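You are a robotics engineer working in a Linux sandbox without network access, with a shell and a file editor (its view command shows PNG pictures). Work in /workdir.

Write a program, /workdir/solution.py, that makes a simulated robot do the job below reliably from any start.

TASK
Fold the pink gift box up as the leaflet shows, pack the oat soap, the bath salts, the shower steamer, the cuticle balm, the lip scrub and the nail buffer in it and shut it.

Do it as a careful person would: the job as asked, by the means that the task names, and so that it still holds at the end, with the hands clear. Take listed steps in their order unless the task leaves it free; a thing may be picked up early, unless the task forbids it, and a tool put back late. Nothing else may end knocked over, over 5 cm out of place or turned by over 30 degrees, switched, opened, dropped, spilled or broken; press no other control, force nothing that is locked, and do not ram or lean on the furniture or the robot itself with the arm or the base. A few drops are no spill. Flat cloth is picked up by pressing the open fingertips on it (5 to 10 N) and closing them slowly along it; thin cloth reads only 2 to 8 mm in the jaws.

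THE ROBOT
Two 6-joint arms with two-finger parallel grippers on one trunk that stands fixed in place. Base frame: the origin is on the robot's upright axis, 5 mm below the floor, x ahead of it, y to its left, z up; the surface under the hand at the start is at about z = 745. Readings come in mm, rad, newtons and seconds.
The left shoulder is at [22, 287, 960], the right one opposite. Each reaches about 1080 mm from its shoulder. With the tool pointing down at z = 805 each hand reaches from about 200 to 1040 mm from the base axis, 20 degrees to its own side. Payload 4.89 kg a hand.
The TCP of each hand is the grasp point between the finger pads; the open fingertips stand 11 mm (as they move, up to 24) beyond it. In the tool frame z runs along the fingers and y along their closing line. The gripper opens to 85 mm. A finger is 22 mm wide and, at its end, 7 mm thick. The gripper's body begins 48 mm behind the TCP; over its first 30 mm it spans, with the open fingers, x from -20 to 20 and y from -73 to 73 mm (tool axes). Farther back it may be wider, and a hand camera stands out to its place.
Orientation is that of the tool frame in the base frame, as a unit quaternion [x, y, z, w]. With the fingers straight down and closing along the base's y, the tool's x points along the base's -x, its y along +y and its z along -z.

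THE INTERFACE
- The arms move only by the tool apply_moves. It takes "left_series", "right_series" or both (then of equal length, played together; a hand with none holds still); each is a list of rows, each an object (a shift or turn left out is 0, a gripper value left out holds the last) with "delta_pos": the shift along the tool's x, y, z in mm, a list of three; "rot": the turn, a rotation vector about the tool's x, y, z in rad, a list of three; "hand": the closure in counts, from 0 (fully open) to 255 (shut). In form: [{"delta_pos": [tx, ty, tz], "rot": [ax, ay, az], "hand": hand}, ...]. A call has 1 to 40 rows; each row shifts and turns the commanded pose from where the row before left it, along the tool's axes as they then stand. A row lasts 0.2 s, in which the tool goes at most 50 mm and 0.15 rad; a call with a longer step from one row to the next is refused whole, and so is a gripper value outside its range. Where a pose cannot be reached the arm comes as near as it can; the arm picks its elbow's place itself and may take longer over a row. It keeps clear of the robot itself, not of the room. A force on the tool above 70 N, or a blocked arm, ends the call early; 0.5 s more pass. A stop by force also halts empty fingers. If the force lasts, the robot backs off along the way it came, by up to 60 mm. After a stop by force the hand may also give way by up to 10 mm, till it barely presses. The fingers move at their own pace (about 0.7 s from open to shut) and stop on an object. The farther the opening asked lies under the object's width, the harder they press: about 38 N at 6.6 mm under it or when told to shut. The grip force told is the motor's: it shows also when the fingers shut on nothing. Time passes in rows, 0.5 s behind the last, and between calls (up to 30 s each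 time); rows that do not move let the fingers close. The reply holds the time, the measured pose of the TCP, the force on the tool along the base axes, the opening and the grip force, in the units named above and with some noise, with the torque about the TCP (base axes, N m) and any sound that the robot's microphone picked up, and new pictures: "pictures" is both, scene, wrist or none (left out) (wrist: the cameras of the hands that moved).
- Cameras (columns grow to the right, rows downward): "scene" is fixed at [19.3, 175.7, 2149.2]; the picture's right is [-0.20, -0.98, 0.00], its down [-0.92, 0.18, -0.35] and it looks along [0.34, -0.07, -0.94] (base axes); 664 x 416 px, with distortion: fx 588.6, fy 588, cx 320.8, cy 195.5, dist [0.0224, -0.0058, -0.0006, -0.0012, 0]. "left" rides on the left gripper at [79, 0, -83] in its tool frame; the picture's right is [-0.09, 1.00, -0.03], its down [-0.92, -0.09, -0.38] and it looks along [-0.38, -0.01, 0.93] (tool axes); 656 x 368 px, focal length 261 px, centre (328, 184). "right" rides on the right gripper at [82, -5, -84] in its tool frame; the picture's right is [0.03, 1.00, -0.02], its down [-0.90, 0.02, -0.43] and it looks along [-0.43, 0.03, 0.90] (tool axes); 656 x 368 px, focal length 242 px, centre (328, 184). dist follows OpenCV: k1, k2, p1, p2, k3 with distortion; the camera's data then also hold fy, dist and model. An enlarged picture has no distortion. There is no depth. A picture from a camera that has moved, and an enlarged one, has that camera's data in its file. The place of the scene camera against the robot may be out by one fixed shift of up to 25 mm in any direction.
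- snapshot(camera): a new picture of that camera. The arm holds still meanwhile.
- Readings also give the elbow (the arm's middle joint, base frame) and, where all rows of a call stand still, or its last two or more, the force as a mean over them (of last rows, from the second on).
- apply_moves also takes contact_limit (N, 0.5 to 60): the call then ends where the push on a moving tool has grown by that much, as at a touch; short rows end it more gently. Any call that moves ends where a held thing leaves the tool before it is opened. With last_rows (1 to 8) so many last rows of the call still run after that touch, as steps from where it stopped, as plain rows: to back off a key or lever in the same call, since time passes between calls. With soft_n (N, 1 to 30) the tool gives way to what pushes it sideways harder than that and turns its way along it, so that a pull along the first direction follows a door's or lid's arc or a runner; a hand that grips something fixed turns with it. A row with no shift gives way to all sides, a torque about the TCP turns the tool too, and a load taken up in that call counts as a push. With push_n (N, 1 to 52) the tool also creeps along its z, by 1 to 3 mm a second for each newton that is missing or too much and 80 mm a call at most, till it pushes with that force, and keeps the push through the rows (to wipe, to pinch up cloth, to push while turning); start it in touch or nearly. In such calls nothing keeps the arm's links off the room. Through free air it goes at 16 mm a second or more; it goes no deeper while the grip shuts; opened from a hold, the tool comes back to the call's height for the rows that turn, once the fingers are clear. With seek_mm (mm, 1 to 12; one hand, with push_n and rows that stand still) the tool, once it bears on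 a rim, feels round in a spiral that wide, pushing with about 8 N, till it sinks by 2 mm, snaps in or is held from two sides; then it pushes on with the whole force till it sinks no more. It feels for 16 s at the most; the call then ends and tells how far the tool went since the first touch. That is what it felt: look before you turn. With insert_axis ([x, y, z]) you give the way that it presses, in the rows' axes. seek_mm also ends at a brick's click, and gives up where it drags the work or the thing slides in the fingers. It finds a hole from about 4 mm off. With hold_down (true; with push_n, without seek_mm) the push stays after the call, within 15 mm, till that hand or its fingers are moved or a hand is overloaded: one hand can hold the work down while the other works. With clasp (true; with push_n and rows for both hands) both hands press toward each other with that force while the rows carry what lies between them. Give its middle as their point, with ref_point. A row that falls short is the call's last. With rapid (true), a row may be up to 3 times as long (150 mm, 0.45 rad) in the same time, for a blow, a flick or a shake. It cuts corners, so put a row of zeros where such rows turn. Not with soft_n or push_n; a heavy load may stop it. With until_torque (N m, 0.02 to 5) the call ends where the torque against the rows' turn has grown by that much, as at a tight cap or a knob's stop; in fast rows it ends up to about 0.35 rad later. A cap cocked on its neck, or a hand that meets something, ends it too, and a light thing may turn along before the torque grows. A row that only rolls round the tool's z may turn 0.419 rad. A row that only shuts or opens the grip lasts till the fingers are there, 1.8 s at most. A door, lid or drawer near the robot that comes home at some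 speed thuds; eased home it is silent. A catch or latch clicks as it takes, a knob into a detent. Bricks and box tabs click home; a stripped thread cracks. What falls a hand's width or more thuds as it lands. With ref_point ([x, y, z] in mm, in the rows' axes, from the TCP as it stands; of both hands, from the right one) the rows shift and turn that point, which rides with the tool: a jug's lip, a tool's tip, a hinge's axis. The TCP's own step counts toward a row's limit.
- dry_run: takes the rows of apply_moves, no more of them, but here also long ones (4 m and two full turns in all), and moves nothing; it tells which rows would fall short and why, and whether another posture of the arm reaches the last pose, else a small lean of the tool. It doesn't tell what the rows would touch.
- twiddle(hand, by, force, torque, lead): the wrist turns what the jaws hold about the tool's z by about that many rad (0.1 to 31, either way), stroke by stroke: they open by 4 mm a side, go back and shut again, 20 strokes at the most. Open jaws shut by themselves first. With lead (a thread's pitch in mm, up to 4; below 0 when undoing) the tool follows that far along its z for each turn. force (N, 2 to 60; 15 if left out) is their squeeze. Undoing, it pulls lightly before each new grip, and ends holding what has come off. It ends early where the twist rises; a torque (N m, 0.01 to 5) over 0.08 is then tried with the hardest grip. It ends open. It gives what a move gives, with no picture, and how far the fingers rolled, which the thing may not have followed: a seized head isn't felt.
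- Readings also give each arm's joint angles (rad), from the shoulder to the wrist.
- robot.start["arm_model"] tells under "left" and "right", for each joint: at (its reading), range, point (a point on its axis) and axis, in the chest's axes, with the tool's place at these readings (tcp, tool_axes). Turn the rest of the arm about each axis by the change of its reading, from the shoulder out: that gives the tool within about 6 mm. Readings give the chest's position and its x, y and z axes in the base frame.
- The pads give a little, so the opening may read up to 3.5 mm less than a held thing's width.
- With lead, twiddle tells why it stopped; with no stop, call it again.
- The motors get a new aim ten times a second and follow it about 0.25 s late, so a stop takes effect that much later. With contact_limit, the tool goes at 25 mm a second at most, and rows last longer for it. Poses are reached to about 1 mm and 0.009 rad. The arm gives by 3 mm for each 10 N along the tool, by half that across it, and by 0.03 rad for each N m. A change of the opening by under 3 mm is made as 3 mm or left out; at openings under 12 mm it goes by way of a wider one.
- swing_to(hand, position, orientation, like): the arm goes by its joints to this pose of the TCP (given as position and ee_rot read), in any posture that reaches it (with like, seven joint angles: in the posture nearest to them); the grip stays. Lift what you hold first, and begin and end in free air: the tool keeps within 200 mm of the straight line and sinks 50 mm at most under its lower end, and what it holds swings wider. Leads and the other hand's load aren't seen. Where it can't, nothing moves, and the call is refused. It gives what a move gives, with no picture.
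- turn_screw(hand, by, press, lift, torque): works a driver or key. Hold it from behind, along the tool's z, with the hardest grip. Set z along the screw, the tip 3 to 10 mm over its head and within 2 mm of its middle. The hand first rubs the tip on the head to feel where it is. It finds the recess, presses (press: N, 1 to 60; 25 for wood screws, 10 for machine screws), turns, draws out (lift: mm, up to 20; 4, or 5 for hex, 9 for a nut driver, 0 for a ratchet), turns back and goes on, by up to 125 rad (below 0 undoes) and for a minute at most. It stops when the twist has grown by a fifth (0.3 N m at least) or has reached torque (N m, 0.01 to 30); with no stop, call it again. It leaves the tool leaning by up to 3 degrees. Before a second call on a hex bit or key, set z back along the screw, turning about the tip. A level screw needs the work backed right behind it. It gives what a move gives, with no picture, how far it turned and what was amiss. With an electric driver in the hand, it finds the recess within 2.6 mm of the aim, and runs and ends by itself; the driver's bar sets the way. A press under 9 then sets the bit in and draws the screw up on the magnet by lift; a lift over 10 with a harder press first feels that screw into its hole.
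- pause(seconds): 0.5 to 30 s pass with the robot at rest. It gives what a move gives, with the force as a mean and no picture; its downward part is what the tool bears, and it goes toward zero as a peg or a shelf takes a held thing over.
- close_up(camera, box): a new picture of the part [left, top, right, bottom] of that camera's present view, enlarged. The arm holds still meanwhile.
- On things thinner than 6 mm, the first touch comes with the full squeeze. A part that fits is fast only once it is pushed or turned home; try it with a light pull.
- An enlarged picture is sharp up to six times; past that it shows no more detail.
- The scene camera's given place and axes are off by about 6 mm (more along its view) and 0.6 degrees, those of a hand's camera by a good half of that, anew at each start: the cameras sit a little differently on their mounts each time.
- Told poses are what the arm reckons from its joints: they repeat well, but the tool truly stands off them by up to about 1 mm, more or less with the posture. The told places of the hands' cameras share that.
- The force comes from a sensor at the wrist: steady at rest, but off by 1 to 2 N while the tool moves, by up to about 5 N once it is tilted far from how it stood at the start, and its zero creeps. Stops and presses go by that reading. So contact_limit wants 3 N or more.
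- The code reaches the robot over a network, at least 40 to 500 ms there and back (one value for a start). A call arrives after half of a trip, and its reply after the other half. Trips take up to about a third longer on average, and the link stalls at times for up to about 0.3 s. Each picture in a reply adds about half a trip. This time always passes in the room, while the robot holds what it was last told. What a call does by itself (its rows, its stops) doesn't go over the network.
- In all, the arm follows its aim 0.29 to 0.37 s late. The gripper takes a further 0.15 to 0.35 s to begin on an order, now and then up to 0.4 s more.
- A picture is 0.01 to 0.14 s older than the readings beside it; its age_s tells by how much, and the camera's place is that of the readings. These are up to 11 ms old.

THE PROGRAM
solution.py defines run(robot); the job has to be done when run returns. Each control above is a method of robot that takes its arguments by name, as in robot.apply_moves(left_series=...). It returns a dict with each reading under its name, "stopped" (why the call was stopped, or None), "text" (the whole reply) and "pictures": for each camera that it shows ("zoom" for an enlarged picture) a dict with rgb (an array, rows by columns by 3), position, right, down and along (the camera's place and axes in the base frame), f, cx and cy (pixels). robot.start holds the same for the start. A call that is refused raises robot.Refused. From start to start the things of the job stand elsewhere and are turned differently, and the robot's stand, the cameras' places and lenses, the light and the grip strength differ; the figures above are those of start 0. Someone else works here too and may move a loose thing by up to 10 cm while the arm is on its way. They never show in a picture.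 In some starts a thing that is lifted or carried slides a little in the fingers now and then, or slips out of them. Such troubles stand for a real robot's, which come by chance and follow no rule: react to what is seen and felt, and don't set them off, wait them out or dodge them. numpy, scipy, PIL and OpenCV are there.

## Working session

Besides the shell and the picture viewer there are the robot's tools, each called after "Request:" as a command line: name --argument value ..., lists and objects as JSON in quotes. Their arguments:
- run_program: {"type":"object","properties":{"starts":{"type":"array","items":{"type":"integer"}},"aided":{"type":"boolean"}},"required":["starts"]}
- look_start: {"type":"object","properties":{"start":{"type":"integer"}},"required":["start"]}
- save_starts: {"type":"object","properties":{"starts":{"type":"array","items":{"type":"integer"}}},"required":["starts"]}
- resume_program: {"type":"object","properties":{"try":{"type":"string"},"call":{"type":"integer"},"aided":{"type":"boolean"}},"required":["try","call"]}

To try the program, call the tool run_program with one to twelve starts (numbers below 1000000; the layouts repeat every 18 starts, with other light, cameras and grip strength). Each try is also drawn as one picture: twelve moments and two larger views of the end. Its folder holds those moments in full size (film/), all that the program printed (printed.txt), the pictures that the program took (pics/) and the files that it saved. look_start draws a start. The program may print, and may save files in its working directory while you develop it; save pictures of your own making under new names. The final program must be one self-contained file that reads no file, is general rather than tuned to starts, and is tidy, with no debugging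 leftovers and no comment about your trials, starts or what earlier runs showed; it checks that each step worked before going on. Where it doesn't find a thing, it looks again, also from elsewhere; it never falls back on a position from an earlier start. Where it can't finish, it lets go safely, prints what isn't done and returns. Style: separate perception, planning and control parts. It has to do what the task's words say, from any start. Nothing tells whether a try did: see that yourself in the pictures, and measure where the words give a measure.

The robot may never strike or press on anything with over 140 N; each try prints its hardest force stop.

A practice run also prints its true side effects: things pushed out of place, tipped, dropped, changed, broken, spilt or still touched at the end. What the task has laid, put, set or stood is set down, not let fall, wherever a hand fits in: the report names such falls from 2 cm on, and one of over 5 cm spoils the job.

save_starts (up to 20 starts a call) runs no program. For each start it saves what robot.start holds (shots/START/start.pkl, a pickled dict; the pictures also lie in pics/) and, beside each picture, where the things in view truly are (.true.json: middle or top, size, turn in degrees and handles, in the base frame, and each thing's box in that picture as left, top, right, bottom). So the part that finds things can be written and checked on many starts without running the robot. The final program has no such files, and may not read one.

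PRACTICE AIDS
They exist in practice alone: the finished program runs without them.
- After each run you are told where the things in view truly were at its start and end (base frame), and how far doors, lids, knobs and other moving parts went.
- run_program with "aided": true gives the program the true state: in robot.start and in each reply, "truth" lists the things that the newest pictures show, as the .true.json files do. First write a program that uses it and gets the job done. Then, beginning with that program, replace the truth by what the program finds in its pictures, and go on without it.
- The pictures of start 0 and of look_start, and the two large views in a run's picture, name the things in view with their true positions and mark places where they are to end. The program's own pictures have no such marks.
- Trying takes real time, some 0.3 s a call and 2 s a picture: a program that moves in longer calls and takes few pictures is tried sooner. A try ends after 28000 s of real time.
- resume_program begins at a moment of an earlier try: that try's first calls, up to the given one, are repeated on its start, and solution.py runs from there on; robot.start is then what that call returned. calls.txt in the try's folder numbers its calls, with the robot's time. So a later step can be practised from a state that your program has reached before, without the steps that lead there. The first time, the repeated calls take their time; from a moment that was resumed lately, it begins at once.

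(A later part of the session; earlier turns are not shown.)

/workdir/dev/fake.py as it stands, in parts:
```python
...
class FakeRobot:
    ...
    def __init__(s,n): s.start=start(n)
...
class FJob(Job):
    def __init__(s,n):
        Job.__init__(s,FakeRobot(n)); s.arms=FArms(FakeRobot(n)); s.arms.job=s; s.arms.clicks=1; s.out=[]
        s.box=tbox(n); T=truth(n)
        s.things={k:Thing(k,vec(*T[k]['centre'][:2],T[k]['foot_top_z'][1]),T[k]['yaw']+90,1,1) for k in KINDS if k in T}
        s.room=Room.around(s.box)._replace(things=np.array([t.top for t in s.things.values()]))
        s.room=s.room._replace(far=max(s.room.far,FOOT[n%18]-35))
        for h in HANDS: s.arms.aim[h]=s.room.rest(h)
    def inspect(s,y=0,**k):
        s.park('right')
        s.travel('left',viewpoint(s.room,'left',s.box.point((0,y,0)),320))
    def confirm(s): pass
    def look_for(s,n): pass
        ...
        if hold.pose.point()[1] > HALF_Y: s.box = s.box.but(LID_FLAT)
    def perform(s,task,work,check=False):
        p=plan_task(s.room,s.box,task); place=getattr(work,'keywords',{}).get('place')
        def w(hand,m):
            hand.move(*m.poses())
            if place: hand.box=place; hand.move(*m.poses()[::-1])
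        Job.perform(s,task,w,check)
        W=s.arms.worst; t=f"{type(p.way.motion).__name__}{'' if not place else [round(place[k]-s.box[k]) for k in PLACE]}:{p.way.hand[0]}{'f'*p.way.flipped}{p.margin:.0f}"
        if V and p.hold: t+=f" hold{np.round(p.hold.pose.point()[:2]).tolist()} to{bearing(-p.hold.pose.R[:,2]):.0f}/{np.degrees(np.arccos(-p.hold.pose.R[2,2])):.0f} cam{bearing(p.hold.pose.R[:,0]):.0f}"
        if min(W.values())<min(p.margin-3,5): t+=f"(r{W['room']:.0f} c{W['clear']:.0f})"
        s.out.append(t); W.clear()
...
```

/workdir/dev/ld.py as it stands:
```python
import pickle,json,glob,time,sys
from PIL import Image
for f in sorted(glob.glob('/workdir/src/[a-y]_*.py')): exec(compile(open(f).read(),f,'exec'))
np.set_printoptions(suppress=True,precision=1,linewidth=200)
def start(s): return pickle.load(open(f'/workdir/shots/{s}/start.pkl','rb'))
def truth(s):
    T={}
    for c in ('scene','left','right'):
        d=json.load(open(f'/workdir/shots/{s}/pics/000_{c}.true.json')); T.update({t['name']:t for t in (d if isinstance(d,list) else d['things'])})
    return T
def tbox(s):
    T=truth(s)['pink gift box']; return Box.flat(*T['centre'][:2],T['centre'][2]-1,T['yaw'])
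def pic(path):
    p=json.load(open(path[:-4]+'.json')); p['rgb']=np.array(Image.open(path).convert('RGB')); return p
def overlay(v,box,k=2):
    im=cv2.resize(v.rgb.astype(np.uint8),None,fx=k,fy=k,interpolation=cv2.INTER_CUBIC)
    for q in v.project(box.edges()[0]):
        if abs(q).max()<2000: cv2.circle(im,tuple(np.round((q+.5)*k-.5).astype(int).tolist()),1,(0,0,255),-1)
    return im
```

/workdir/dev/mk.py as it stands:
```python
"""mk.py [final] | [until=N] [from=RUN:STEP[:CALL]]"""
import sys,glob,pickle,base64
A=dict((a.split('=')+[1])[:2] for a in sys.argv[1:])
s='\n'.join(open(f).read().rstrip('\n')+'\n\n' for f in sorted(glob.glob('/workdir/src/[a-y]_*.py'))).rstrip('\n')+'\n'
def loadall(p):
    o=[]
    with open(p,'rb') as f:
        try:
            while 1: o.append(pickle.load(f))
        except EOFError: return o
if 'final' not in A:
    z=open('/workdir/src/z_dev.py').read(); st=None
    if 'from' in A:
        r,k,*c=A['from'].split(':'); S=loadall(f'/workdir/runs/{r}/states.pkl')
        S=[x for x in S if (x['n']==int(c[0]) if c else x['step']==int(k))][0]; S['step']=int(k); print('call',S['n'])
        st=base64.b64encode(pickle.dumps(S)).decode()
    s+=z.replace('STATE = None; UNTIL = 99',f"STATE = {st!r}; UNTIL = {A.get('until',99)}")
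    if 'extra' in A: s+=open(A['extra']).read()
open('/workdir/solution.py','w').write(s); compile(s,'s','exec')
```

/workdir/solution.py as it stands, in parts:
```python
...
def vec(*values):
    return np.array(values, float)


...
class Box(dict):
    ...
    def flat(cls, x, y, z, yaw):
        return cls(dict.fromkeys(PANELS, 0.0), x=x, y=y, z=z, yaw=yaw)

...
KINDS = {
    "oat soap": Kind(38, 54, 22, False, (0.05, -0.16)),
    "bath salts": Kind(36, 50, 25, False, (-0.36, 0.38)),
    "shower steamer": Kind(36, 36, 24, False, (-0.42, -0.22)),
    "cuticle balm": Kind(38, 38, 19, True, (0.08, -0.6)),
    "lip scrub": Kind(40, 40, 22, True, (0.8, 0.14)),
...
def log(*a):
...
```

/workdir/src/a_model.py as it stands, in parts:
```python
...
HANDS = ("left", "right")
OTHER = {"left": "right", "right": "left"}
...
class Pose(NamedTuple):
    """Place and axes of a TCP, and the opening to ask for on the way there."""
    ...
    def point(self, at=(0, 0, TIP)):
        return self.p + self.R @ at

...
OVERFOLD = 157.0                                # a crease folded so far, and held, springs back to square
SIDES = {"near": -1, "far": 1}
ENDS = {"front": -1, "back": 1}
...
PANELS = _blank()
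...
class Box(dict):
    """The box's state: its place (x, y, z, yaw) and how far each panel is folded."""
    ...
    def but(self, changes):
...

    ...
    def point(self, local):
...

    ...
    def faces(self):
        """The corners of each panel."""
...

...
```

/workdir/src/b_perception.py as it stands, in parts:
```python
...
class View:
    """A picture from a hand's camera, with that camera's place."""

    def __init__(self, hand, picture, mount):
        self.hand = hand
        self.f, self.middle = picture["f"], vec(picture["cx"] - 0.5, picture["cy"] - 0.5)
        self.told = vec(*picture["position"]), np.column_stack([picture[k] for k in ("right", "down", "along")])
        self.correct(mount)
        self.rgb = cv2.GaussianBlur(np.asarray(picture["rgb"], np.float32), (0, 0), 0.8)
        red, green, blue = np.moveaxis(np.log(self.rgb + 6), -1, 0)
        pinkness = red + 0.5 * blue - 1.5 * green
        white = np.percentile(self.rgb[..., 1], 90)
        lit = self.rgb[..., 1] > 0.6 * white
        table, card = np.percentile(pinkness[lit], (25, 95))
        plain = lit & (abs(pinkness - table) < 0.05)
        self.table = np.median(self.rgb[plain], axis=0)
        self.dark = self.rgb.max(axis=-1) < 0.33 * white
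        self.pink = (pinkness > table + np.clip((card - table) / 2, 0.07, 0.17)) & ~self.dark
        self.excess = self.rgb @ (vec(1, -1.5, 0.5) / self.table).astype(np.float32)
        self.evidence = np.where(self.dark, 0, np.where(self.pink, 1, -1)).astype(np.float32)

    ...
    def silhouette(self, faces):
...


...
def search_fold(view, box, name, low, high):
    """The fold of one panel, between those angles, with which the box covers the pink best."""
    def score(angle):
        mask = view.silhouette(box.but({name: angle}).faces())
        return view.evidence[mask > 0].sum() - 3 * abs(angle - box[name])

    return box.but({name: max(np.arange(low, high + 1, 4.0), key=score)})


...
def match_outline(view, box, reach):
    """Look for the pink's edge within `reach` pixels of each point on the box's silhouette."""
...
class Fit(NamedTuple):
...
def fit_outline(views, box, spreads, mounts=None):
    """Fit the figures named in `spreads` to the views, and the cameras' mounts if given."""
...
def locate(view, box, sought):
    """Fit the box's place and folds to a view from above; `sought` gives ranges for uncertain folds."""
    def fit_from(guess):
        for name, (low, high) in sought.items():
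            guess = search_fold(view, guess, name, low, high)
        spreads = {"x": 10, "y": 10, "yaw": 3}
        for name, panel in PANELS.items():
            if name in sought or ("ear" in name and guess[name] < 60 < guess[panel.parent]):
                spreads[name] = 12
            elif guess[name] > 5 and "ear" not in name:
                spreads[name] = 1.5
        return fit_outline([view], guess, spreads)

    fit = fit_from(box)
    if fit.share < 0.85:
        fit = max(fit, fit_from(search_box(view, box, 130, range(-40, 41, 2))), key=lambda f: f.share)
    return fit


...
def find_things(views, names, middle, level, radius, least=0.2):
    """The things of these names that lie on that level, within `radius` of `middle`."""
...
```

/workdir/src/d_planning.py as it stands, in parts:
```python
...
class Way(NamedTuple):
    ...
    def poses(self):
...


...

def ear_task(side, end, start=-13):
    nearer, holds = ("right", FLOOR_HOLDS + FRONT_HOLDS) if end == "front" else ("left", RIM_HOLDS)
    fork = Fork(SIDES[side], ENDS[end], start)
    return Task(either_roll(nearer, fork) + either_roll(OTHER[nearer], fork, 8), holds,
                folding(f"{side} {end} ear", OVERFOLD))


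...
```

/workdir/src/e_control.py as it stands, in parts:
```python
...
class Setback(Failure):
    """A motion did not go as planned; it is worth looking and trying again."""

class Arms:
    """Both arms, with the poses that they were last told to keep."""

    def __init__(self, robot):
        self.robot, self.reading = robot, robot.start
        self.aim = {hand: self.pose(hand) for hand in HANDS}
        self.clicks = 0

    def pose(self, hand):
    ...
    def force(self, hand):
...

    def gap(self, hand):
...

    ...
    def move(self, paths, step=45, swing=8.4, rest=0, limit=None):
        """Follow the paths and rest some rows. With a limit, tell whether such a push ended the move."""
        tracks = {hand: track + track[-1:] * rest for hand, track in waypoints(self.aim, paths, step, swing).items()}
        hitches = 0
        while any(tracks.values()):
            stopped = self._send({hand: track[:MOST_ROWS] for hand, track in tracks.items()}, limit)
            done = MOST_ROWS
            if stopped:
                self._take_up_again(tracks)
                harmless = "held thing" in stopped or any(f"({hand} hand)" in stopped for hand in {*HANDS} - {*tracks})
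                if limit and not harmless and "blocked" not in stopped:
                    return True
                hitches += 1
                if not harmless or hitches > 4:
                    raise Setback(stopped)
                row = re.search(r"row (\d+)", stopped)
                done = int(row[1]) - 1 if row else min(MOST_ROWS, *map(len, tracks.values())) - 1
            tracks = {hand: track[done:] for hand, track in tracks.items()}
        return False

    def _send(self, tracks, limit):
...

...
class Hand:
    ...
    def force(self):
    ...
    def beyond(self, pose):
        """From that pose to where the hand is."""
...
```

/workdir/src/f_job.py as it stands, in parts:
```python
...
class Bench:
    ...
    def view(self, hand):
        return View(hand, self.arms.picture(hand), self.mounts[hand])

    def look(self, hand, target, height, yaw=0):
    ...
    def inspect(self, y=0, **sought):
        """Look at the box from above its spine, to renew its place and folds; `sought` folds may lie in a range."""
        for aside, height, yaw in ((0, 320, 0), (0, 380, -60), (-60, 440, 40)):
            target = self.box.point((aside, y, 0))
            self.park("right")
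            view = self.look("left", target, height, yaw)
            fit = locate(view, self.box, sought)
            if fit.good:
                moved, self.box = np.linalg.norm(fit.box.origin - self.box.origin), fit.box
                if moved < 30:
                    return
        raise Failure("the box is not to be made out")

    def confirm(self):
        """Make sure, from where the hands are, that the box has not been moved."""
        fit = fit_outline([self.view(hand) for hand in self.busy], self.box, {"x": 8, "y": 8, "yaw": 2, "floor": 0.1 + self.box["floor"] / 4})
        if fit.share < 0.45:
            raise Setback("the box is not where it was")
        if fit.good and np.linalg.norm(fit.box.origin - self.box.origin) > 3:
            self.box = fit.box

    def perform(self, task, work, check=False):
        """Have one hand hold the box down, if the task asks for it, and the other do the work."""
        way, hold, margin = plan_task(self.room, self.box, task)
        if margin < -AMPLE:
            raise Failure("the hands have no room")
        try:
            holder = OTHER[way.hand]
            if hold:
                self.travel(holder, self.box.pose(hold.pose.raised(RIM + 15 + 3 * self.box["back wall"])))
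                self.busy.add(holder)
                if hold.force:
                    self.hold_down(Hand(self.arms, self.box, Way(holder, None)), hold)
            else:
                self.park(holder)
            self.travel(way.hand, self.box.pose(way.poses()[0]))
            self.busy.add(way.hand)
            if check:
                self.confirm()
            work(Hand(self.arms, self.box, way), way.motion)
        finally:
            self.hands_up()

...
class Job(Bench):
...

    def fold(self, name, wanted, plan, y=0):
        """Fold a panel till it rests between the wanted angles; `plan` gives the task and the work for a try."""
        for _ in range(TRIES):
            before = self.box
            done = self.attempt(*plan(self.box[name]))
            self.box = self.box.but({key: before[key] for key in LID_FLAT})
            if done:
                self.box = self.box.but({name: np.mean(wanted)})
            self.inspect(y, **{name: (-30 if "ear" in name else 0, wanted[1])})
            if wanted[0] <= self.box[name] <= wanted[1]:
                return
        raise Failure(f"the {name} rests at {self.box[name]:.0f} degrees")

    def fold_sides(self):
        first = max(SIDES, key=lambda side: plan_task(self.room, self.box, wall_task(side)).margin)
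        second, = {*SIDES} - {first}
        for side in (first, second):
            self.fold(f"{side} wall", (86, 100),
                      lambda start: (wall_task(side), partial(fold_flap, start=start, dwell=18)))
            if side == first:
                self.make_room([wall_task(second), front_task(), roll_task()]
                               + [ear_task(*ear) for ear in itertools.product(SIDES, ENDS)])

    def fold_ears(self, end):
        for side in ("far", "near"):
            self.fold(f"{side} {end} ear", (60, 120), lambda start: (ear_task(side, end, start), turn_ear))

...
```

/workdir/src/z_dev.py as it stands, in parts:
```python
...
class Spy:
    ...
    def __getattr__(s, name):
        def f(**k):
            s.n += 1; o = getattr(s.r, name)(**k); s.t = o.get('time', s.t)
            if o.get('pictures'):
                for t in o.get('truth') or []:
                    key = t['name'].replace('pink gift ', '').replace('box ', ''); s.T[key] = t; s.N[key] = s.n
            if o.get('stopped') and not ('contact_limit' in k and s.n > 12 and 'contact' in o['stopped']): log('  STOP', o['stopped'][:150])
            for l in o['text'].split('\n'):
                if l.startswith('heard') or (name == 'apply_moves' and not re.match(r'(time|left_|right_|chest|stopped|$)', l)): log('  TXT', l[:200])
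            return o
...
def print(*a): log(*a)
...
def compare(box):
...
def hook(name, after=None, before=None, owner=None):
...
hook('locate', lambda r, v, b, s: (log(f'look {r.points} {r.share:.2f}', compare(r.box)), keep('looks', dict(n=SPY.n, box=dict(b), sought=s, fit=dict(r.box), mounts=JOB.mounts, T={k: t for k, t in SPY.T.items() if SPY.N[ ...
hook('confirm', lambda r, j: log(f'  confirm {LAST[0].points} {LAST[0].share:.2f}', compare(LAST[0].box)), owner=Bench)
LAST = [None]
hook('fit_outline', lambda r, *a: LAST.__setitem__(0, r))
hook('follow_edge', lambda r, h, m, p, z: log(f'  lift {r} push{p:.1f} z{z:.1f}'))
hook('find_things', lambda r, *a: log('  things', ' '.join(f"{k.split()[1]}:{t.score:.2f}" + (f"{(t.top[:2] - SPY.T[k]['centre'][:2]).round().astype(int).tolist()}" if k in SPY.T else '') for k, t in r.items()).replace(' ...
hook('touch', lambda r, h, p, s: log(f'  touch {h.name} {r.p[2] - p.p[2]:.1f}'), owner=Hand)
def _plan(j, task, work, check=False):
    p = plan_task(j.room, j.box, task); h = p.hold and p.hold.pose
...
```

```bash
cd /workdir && cat >> dev/ld.py <<'E'
def loadall(p):
    o=[]
    with open(p,'rb') as f:
        try:
            while 1: o.append(pickle.load(f))
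        except EOFError: return o
def snaps(run):
    """call number -> picture file"""
    calls=[int(l.split()[0]) for l in open(f'/workdir/runs/{run}/calls.txt') if 'snapshot' in l]
    fs=[f for f in sorted(glob.glob(f'/workdir/runs/{run}/pics/*.png'),key=lambda f:int(f.split('/')[-1].split('_')[0])) if '/000_' not in f]
    return dict(zip(calls[::-1],fs[::-1]))
def tile(ims,cols,path='/tmp/a.png'):
    ims=list(ims)+[np.zeros_like(ims[0])]*(-len(ims)%cols)
    Image.fromarray(np.vstack([np.hstack(ims[i:i+cols]) for i in range(0,len(ims),cols)])).save(path)
def getview(run,n,mounts):
    f=snaps(run)[n]; h='left' if 'left' in f else 'right'; return View(h,pic(f),mounts[h])
def marks(v,box,k=1.5):
    im=cv2.resize(v.rgb.astype(np.uint8),None,fx=k,fy=k,interpolation=cv2.INTER_CUBIC)
    cs,_=cv2.findContours(cv2.resize(v.silhouette(box.faces()),None,fx=k,fy=k),cv2.RETR_LIST,cv2.CHAIN_APPROX_NONE); cv2.drawContours(im,cs,-1,(0,0,255),1)
    for q in match_outline(v,box,4).pixels: cv2.circle(im,tuple(np.round((q+.5)*k-.5).astype(int).tolist()),2,(0,255,0),-1)
    return im
def evid(v,k=1.5): return cv2.resize(np.dstack([(v.evidence*110+128).astype(np.uint8)]*3),None,fx=k,fy=k)
E
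cat > /tmp/t.py <<'E'
exec(open('dev/ld.py').read())
run='053_start9'; L=loadall(f'runs/{run}/looks.pkl'); l=L[-1]
v=getview(run,l['n'],l['mounts']); b=Box(l['fit'])
l2=[x for x in L if x['n']==75][0]; w=getview(run,82,l['mounts']); u=getview(run,83,l['mounts'])
tile([marks(v,b),evid(v),marks(w,Box(l2['fit'])),evid(w),marks(u,Box(l2['fit'])),evid(u)],2)
E
python3 /tmp/t.py
```

```text
Traceback (most recent call last):
  File "/tmp/t.py", line 4, in <module>
    l2=[x for x in L if x['n']==75][0]; w=getview(run,82,l['mounts']); u=getview(run,83,l['mounts'])
                                                                         ~~~~~~~^^^^^^^^^^^^^^^^^^^^
  File "<string>", line 35, in getview
KeyError: 83
```

View /tmp/a.png

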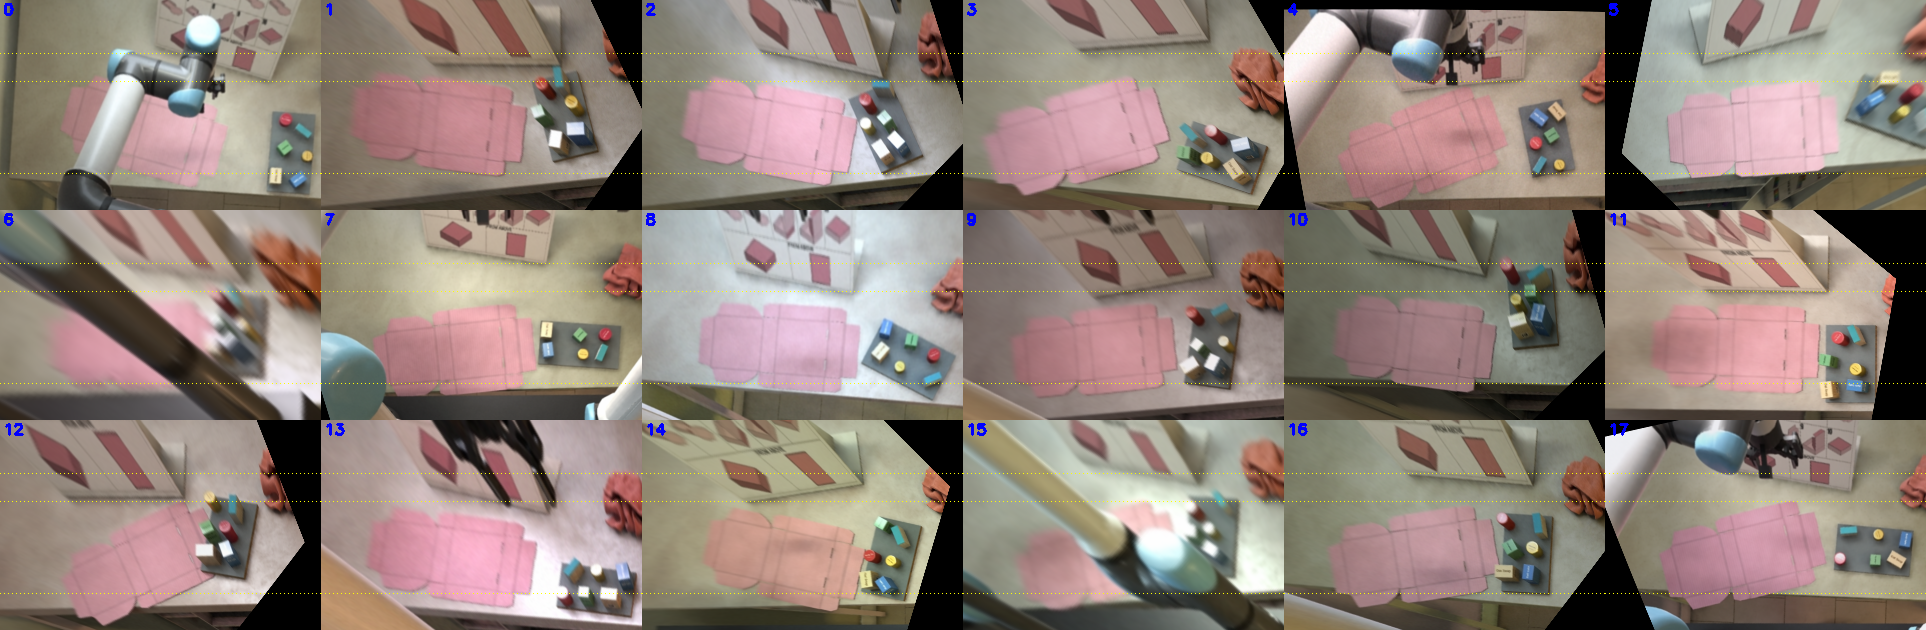

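```bash
cd /workdir && cat > /tmp/t.py <<'E'
exec(open('dev/ld.py').read())
run='053_start9'; L=loadall(f'runs/{run}/looks.pkl'); l=L[-1]
print(sorted(snaps(run)), [x['n'] for x in L])
S=sorted(snaps(run)); a,c=[n for n in S if 78<n<85]
v=getview(run,S[-1],l['mounts']); b=Box(l['fit'])
l2=[x for x in L if x['n']==75][0]; w=getview(run,a,l['mounts']); u=getview(run,c,l['mounts'])
tile([marks(v,b,1.3),evid(v,1.3),marks(w,Box(l2['fit']),1.3),evid(w,1.3),marks(u,Box(l2['fit']),1.3),evid(u,1.3)],2,'/tmp/b.png')
E
python3 /tmp/t.py; head -8 runs/053_start9/calls.txt;  tail -3 runs/053_start9/calls.txt
```

```text
[4, 10, 12, 14, 17, 19, 21, 23, 25, 31, 32, 65, 67, 75, 81, 82, 86, 92, 93, 113, 120, 121, 131, 137, 138, 148] [65, 75, 86, 113, 131, 148]
1 1.3 s apply_moves
2 3.5 s apply_moves
3 6.4 s apply_moves
4 6.6 s snapshot
5 9.9 s apply_moves
6 11.2 s apply_moves
7 13.5 s apply_moves
8 15.1 s apply_moves
147 341.0 s apply_moves
148 341.2 s snapshot
149 344.7 s apply_moves
```

View /tmp/b.png

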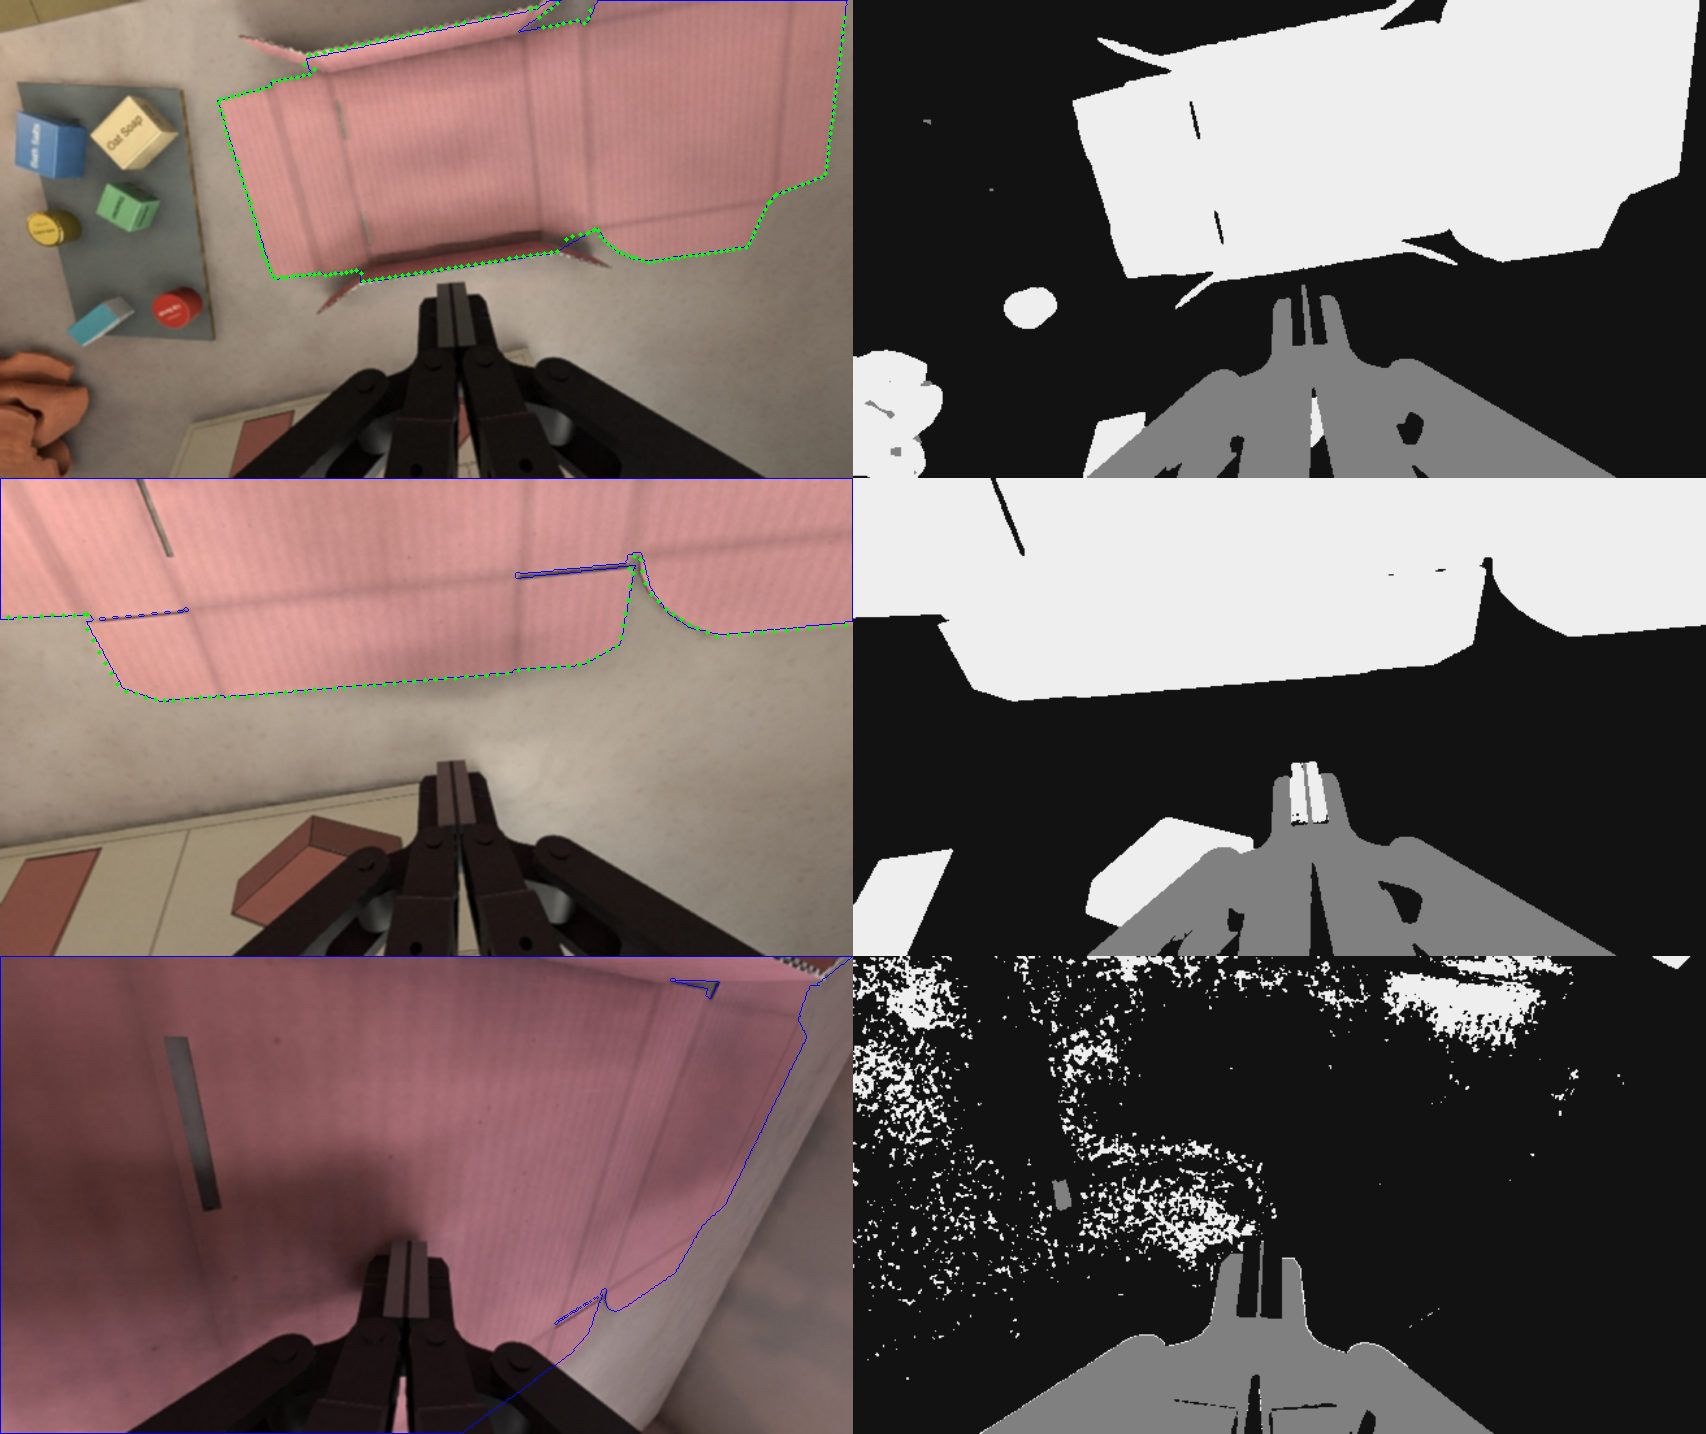

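```bash
cd /workdir && cat > /tmp/t.py <<'E'
exec(open('dev/ld.py').read())
def st(v,b):
    r,g,bl=np.moveaxis(np.log(v.rgb+6),-1,0); p=r+.5*bl-1.5*g; m=v.silhouette(b.faces())
    i=(cv2.erode(m,np.ones((9,9)))>0)&~v.dark; o=(cv2.dilate(m,np.ones((41,41)))>cv2.dilate(m,np.ones((13,13))))&~v.dark
    if i.sum()<500 or o.sum()<200: return ''
    return '%d/%d '%(100*np.median(p[o]),100*np.median(p[i]))
print(''.join(st(View(h,start(s)['pictures'][h],np.zeros(6)),tbox(s)) for s in list(range(20))+[25,31,43,49,1013,50007] for h in HANDS))
run='053_start9'; L=loadall(f'runs/{run}/looks.pkl')
print(''.join(st(getview(run,n,L[0]['mounts']),Box(min(L,key=lambda l:abs(l['n']-n))['fit'])) for n in sorted(snaps(run)) if n>60))
E
python3 /tmp/t.py; grep -rh "row's line" runs/*/printed.txt | head -1; cat runs/053_start9/pics/181_left.json | head -c 600
```

```text
1/31 4/15 0/33 -3/28 3/35 -2/27 -10/26 -3/21 -2/26 10/37 -8/24 -11/17 -7/37 -2/33 6/35 -1/24 3/30 11/40 3/40 -2/28 -2/27 -2/22 9/38 4/34 11/43 -4/28 1/30 2/29 2/37 7/24 -6/29 9/37 0/43 4/43 3/36 -6/22 2/37 -3/32 -10/18 -2/23 5/30 1/27 1/32 15/49 -14/16 2/27 
3/31 5/30 4/31 3/30 12/44 3/31 3/30 12/44 4/32 10/32 12/43 4/31 2/33 12/40 4/31 
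stopped in row 12 (left hand): the force on the tool changed by as much as was asked; the commanded pose now lies on the row's line, as far along as the tool got
{"position": [602.2, 187.1, 1059.8], "right": [0.096, 0.9949, -0.031], "down": [0.9645, -0.0853, 0.25], "along": [0.2461, -0.0539, -0.9677], "f": 247.6, "cx": 328.0, "cy": 184.0, "age_s": 0.136}
```

```bash
cd /workdir && cat > dev/sub.py <<'E'
def sub(f,*pairs):
    import glob
    p=glob.glob(f'/workdir/src/{f}_*.py')[0]; s=open(p).read()
    for a,b in zip(pairs[::2],pairs[1::2]):
        if isinstance(a,tuple):
            i=s.index(a[0]); j=s.index(a[1],i+1) if a[1] else len(s); s=s[:i]+b+s[j:]
        else:
            assert a in s,a; s=s.replace(a,b)
    open(p,'w').write(s)
E
python3 - <<'E'
exec(open('dev/sub.py').read())
sub('b',"def __init__(self, hand, picture, mount):","def __init__(self, hand, picture, mount, box):",
('        white = np.percentile','        self.excess'),'''        beside = self.silhouette(box.faces()) == 0
        beside |= beside.mean() < 0.02
        white = np.percentile(self.rgb[beside, 1], 90)
        lit = beside & (self.rgb[..., 1] > 0.6 * white)
        table = np.percentile(pinkness[lit], 30, method="nearest")
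        self.table = np.median(self.rgb[lit & (abs(pinkness - table) < 0.05)], axis=0)
        self.dark = self.rgb.max(axis=-1) < 0.33 * np.percentile(self.rgb[..., 1], 90)
        card = np.percentile(pinkness[~self.dark], 95)
        self.pink = (pinkness > table + np.clip((card - table) / 2, 0.07, 0.16)) & ~self.dark
''',
"- 3 * abs(angle - box[name])","- 0.3 * abs(angle - box[name])","high + 1, 4.0)","high + 1, 2.0)",
('    def fit_from(guess):','    fit = fit_from(box)'),'''    def fit_from(guess):
        spreads = {name: 6 if "ear" in name else 1.5 for name in PANELS if abs(guess[name]) > 5}
        spreads.update(dict.fromkeys(sought, 12), x=10, y=10, yaw=3)
        guess = fit_outline([view], guess, spreads).box
        for name, (low, high) in sought.items():
            guess = search_fold(view, guess.but({name: box[name]}), name, low, high)
        return fit_outline([view], guess, spreads)

''')
sub('e','''            stopped = self._send(''','''            starts = dict(self.aim)
            stopped = self._send(''',
'''                if limit and not harmless and "blocked" not in stopped:
                    return True
''','''                if limit and "as was asked" in stopped:
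                    for hand, track in tracks.items():
                        self.aim[hand] = nearest_on_line(starts[hand], track[-1], self.aim[hand].p)
                    return True
''','''class Arms:''','''def nearest_on_line(start, goal, point):
    way = goal.p - start.p
    return Pose(start.p + way * ((point - start.p) @ way) / max(way @ way, 1e-9), goal.R)


class Arms:''')
sub('f',"self.mounts[hand])\n","self.mounts[hand], self.box)\n",
'view = self.look("left", target, height, yaw)','view = self.look("left", target, height, self.box["yaw"] + yaw)',
('    def confirm(self):','    def perform('),'''    def confirm(self, hand):
        """Make sure, from where that hand is, that the box has not been moved."""
        rocked = self.box["floor"] > 0
        fit = fit_outline([self.view(hand)], self.box, {"x": 6, "y": 6, "yaw": 1.5, "floor": 5 if rocked else 0.1})
        if fit.share < 0.4:
            raise Setback("the box is not where it was")
        if fit.good and (rocked or np.linalg.norm(fit.box.origin - self.box.origin) > 6):
            self.box = fit.box

''',"self.confirm()","self.confirm(way.hand)",
'''                self.box = self.box.but({name: np.mean(wanted)})
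            self.inspect(y, **{name: (-30 if''','''                self.box = self.box.but({name: np.mean(wanted), **dict(along)})
            self.inspect(y, **{name: (-40 if''',"def fold(self, name, wanted, plan, y=0):","def fold(self, name, wanted, plan, y=0, along=()):",
"start=start, dwell=18)))",'start=start, dwell=18)),\n                      along={f"{side} {end} ear": SPLAY for end in ENDS})',
"lambda start: (ear_task(side, end, start), turn_ear))","lambda start: (ear_task(side, end, start), turn_ear), 70 * ENDS[end])")
sub('a','SIDES = {"near"','SPLAY = -26.0                                   # overfolding a side wall bends its ears outward\nSIDES = {"near"')
sub('d',"start=-13","start=SPLAY")
sub('z',"""not ('contact_limit' in k and s.n > 12 and 'contact' in o['stopped'])""","'as was asked' not in o['stopped']","time|left_|right_|chest","time|left|right|chest","hook('confirm', lambda r, j:","hook('confirm', lambda r, j, h:",
"compare(LAST[0].box))","compare(LAST[0].box).split(' ')[1:2])",
"hook('follow_edge', lambda r, h, m, p, z: log(f'  lift {r} push{p:.1f} z{z:.1f}'))",
"""hook('follow_edge', lambda r, h, m, p, z: log(f'  lift {r} push{p:.1f} z{z:.1f}'))
def trace(r, h, *poses, **k):
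    with open('trace.txt', 'a') as f: builtins.print(SPY.n, h.name[0], poses[-1].point().round(1), 'off', h.beyond(poses[-1]), 'F', h.force(), 'O', h.arms.force(OTHER[h.name]) @ h.box.axes, 'g', h.arms.gap(h.name), file=f)
hook('move', trace, owner=Hand)""")
E
sed -i 's/def confirm(s): pass/def confirm(s,h): pass/' dev/fake.py; sed -i 's/def getview(run,n,mounts):/def getview(run,n,mounts,box):/; s/View(h,pic(f),mounts\[h\])/View(h,pic(f),mounts[h],box)/' dev/ld.py; python3 -c "import numpy,scipy;print(numpy.__version__,scipy.__version__)"; python3 dev/mk.py
```

```text
2.3.5 1.16.1
```

Request:
run_program --starts '[9,6]' --aided true

```text
start 9: the program ran to its end; ended at 7 s after 4 calls; force stops 0; side effects: none; picture: runs/054_start9/film.png
truly, at the start (base frame, mm): pink gift box middle [640.0, 192.0, 736.0], turned 6.0 degrees; oat soap middle [556.0, -88.0, 752.0], turned 32.0 degrees; pink gift box inside top [639.0, 193.0, 737.0], turned 6.0 degrees; bath salts middle [559.0, -170.0, 754.0], turned 64.0 degrees; shower steamer middle [621.0, -116.0, 753.0], turned -39.0 degrees; cuticle balm middle [635.0, -201.0, 751.0], turned 93.0 degrees; lip scrub middle [730.0, -97.0, 753.0], turned -72.0 degrees; nail buffer middle [740.0, -189.0, 752.0], turned 29.0 degrees; gift board middle [639.0, -139.0, 738.0], turned -98.0 degrees; pink gift box left side middle [518.0, 179.0, 736.0], turned to 0.0 degrees (shut 90.0, open 0.0); pink gift box left back ear middle [507.0, 294.0, 736.0], turned to 0.0 degrees (shut 90.0, open 0.0); pink gift box back wall middle [628.0, 307.0, 736.0], turned to -0.0 degrees (shut 90.0, open 0.0); pink gift box left front ear middle [530.0, 64.0, 736.0], turned to -0.0 degrees (shut 90.0,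 open 0.0); pink gift box front wall middle [651.0, 77.0, 736.0], turned to -0.0 degrees (shut 90.0, open 0.0); pink gift box left lid wing middle [503.0, 411.0, 736.0], turned to 0.0 degrees (shut 90.0, open 0.0); pink gift box wall top middle [654.0, 48.0, 736.0], turned to -0.0 degrees (shut 90.0, open 0.0)
truly, at the end (base frame, mm): pink gift box middle [640.0, 192.0, 736.0], turned 6.0 degrees; oat soap middle [556.0, -88.0, 752.0], turned 32.0 degrees; pink gift box inside top [639.0, 193.0, 737.0], turned 6.0 degrees; bath salts middle [559.0, -170.0, 754.0], turned 64.0 degrees; shower steamer middle [621.0, -116.0, 753.0], turned -39.0 degrees; cuticle balm middle [635.0, -201.0, 751.0], turned 93.0 degrees; lip scrub middle [730.0, -97.0, 753.0], turned -72.0 degrees; nail buffer middle [740.0, -189.0, 752.0], turned 29.0 degrees; pink gift box left side middle [518.0, 179.0, 736.0], turned to 0.0 degrees (shut 90.0, open 0.0); pink gift box back wall middle [628.0, 307.0, 736.0], turned to -0.0 degrees (shut 90.0, open 0.0); pink gift box front wall middle [651.0, 77.0, 736.0], turned to -0.0 degrees (shut 90.0, open 0.0); pink gift box left back ear middle [507.0, 294.0, 736.0], turned to 0.0 degrees (shut 90.0, open 0.0); pink gift box right side middle [761.0, 204.0, 736.0], turned to 0.0 degrees (shut 90.0, open 0.0); pink gift box wall top middle [654.0, 48.0, 736.0], turned to -0.0 degrees (shut 90.0, open 0.0); pink gift box left front ear middle [530.0, 64.0, 736.0], turned to -0.0 degrees (shut 90.0, open 0.0); pink gift box right back ear middle [749.0, 318.0, 736.0], turned to 0.0 degrees (shut 90.0, open 0.0)
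truly, parts that move: pink gift box left side turns from 90 (shut) to 0 (open) degrees: 0 at the start, 0 to 0 on the way, 0 at the end; pink gift box left back ear turns from 90 (shut) to 0 (open) degrees: 0 at the start, 0 to 0 on the way, 0 at the end; pink gift box back wall turns from 90 (shut) to 0 (open) degrees: -0 at the start, -0 to -0 on the way, -0 at the end; pink gift box left front ear turns from 90 (shut) to 0 (open) degrees: -0 at the start, -0 to -0 on the way, -0 at the end; pink gift box front wall turns from 90 (shut) to 0 (open) degrees: -0 at the start, -0 to -0 on the way, -0 at the end; pink gift box left lid wing turns from 90 (shut) to 0 (open) degrees: 0 at the start, 0 to 0 on the way, 0 at the end; pink gift box wall top turns from 90 (shut) to 0 (open) degrees: -0 at the start, -0 to -0 on the way, -0 at the end; pink gift box right side turns from 90 (shut) to 0 (open) degrees: 0 at the start, 0 to 0 on the way, 0 at the end
  File "solution.py", line 308, in silhouette
    return fill(self.pink.shape, [self.project(face) for face in faces])
                ^^^^^^^^^
AttributeError: 'View' object has no attribute 'pink'

start 6: the program ran to its end; ended at 8 s after 4 calls; force stops 0; side effects: none; picture: runs/054_start6/film.png
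truly, at the start (base frame, mm): pink gift box middle [471.0, 97.0, 738.0], turned 1.0 degrees; oat soap middle [409.0, -171.0, 753.0], turned 84.0 degrees; pink gift box inside top [471.0, 98.0, 739.0], turned 1.0 degrees; bath salts middle [410.0, -234.0, 755.0], turned -143.0 degrees; shower steamer middle [474.0, -192.0, 755.0], turned -153.0 degrees; cuticle balm middle [477.0, -263.0, 752.0], turned 123.0 degrees; lip scrub middle [562.0, -190.0, 755.0], turned -54.0 degrees; nail buffer middle [561.0, -247.0, 754.0], turned 106.0 degrees; coral towel middle [645.0, -448.0, 758.0], its own corners [[607.0, -334.0, 743.0], [566.0, -441.0, 743.0], [543.0, -560.0, 744.0], [638.0, -354.0, 779.0]], 29% lying open; pink gift box right side middle [593.0, 99.0, 738.0], turned to 0.0 degrees (shut 90.0, open 0.0); pink gift box right front ear middle [594.0, -18.0, 738.0], turned to -0.0 degrees (shut 90.0, open 0.0); pink gift box front wall middle [472.0, -19.0, 738.0], turned to -0.0 degrees (shut 90.0, open 0.0); pink gift box wall top middle [473.0, -47.0, 738.0], turned to -0.0 degrees (shut 90.0, open 0.0); pink gift box right back ear middle [591.0, 214.0, 738.0], turned to 0.0 degrees (shut 90.0, open 0.0); gift box leaflet middle [800.0, -25.0, 870.0], turned -98.0 degrees; pink gift box inner wall middle [473.0, -75.0, 738.0], turned to -0.0 degrees (shut 90.0, open 0.0)
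truly, at the end (base frame, mm): pink gift box middle [471.0, 97.0, 738.0], turned 1.0 degrees; oat soap middle [409.0, -171.0, 753.0], turned 84.0 degrees; pink gift box inside top [471.0, 98.0, 739.0], turned 1.0 degrees; bath salts middle [410.0, -234.0, 755.0], turned -143.0 degrees; shower steamer middle [474.0, -192.0, 755.0], turned -153.0 degrees; cuticle balm middle [477.0, -263.0, 752.0], turned 123.0 degrees; lip scrub middle [562.0, -190.0, 755.0], turned -54.0 degrees; nail buffer middle [561.0, -247.0, 754.0], turned 106.0 degrees; gift board middle [490.0, -209.0, 740.0], turned -93.0 degrees; pink gift box right back ear middle [591.0, 214.0, 738.0], turned to 0.0 degrees (shut 90.0, open 0.0); pink gift box right side middle [593.0, 99.0, 738.0], turned to 0.0 degrees (shut 90.0, open 0.0); pink gift box right lid wing middle [581.0, 330.0, 738.0], turned to 0.0 degrees (shut 90.0, open 0.0); pink gift box inner wall middle [473.0, -75.0, 738.0], turned to -0.0 degrees (shut 90.0, open 0.0); pink gift box back wall middle [469.0, 213.0, 738.0], turned to -0.0 degrees (shut 90.0, open 0.0); coral towel middle [645.0, -448.0, 758.0], its own corners [[607.0, -334.0, 743.0], [566.0, -441.0, 743.0], [543.0, -560.0, 744.0], [638.0, -354.0, 779.0]], 29% lying open; gift box leaflet middle [800.0, -25.0, 870.0], turned -98.0 degrees
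truly, parts that move: pink gift box right side turns from 90 (shut) to 0 (open) degrees: 0 at the start, 0 to 0 on the way, 0 at the end; pink gift box right front ear turns from 90 (shut) to 0 (open) degrees: -0 at the start, -0 to -0 on the way, -0 at the end; pink gift box front wall turns from 90 (shut) to 0 (open) degrees: -0 at the start, -0 to -0 on the way, -0 at the end; pink gift box wall top turns from 90 (shut) to 0 (open) degrees: -0 at the start, -0 to -0 on the way, -0 at the end; pink gift box right back ear turns from 90 (shut) to 0 (open) degrees: 0 at the start, 0 to 0 on the way, 0 at the end; pink gift box inner wall turns from 90 (shut) to 0 (open) degrees: -0 at the start, -0 to -0 on the way, -0 at the end; pink gift box lid flap turns from 90 (shut) to 0 (open) degrees: 0 at the start, 0 to 0 on the way, 0 at the end; pink gift box right lid wing turns from 90 (shut) to 0 (open) degrees: 0 at the start, 0 to 0 on the way, 0 at the end
  File "solution.py", line 308, in silhouette
    return fill(self.pink.shape, [self.project(face) for face in faces])
                ^^^^^^^^^
AttributeError: 'View' object has no attribute 'pink'
```

```bash
cd /workdir && sed -i 's/return fill(self.pink.shape, /return fill(self.rgb.shape[:2], /' src/b_perception.py && cat > /tmp/t.py <<'E'
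exec(open('dev/ld.py').read())
run='053_start9'; L=loadall(f'runs/{run}/looks.pkl')
for l in L:
    b=Box(l['box']); b=b.but({k:-26 for k in PANELS if 'ear' in k and b[PANELS[k].parent]>60 and b[k]<60})
    v=getview(run,l['n'],l['mounts'],b); t=time.time(); f=locate(v,b,l['sought'])
    print(l['n'],f.points,round(f.share,2),{k:round(x) for k,x in f.box.items() if abs(x)>2},round(time.time()-t,1))
v=getview(run,4,l['mounts'],Box.flat(550,200,742,0)); print(v.table)
print({k:round(t.score,2) for k,t in find_things([getview(run,n,l['mounts'],tbox(9)) for n in (23,25)],list(KINDS),vec(640,-200,735),741,240,.3).items()})
E
python3 /tmp/t.py; python3 dev/mk.py; python3 -m pyflakes solution.py 2>&1 | head -5
```

```text
65 224 0.98 {'near wall': 93, 'near front ear': -27, 'near back ear': -24, 'x': 645, 'y': 191, 'z': 735, 'yaw': 4} 0.1
75 235 0.98 {'near wall': 90, 'near front ear': -27, 'near back ear': -25, 'x': 606, 'y': 191, 'z': 735, 'yaw': 5} 0.1
86 228 0.98 {'near wall': 90, 'near front ear': -27, 'near back ear': -25, 'x': 606, 'y': 191, 'z': 735, 'yaw': 5} 0.2
113 239 0.99 {'near wall': 89, 'near front ear': -27, 'near back ear': -25, 'far wall': 93, 'far front ear': -27, 'far back ear': -26, 'x': 605, 'y': 192, 'z': 735, 'yaw': 5} 0.2
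131 263 0.99 {'near wall': 90, 'near front ear': -28, 'near back ear': -25, 'far wall': 93, 'far front ear': -27, 'far back ear': -26, 'x': 606, 'y': 191, 'z': 735, 'yaw': 5} 0.2
148 243 1.0 {'near wall': 90, 'near front ear': -27, 'near back ear': -25, 'far wall': 93, 'far front ear': 101, 'far back ear': -26, 'x': 607, 'y': 190, 'z': 735, 'yaw': 5} 0.2
[135.  120.6 106.4]
{'oat soap': np.float32(1.33), 'bath salts': np.float32(1.01), 'shower steamer': np.float32(0.72), 'nail buffer': np.float32(0.67), 'cuticle balm': np.float32(0.56), 'lip scrub': np.float32(0.52)}
python3.13: No module named pyflakes
```

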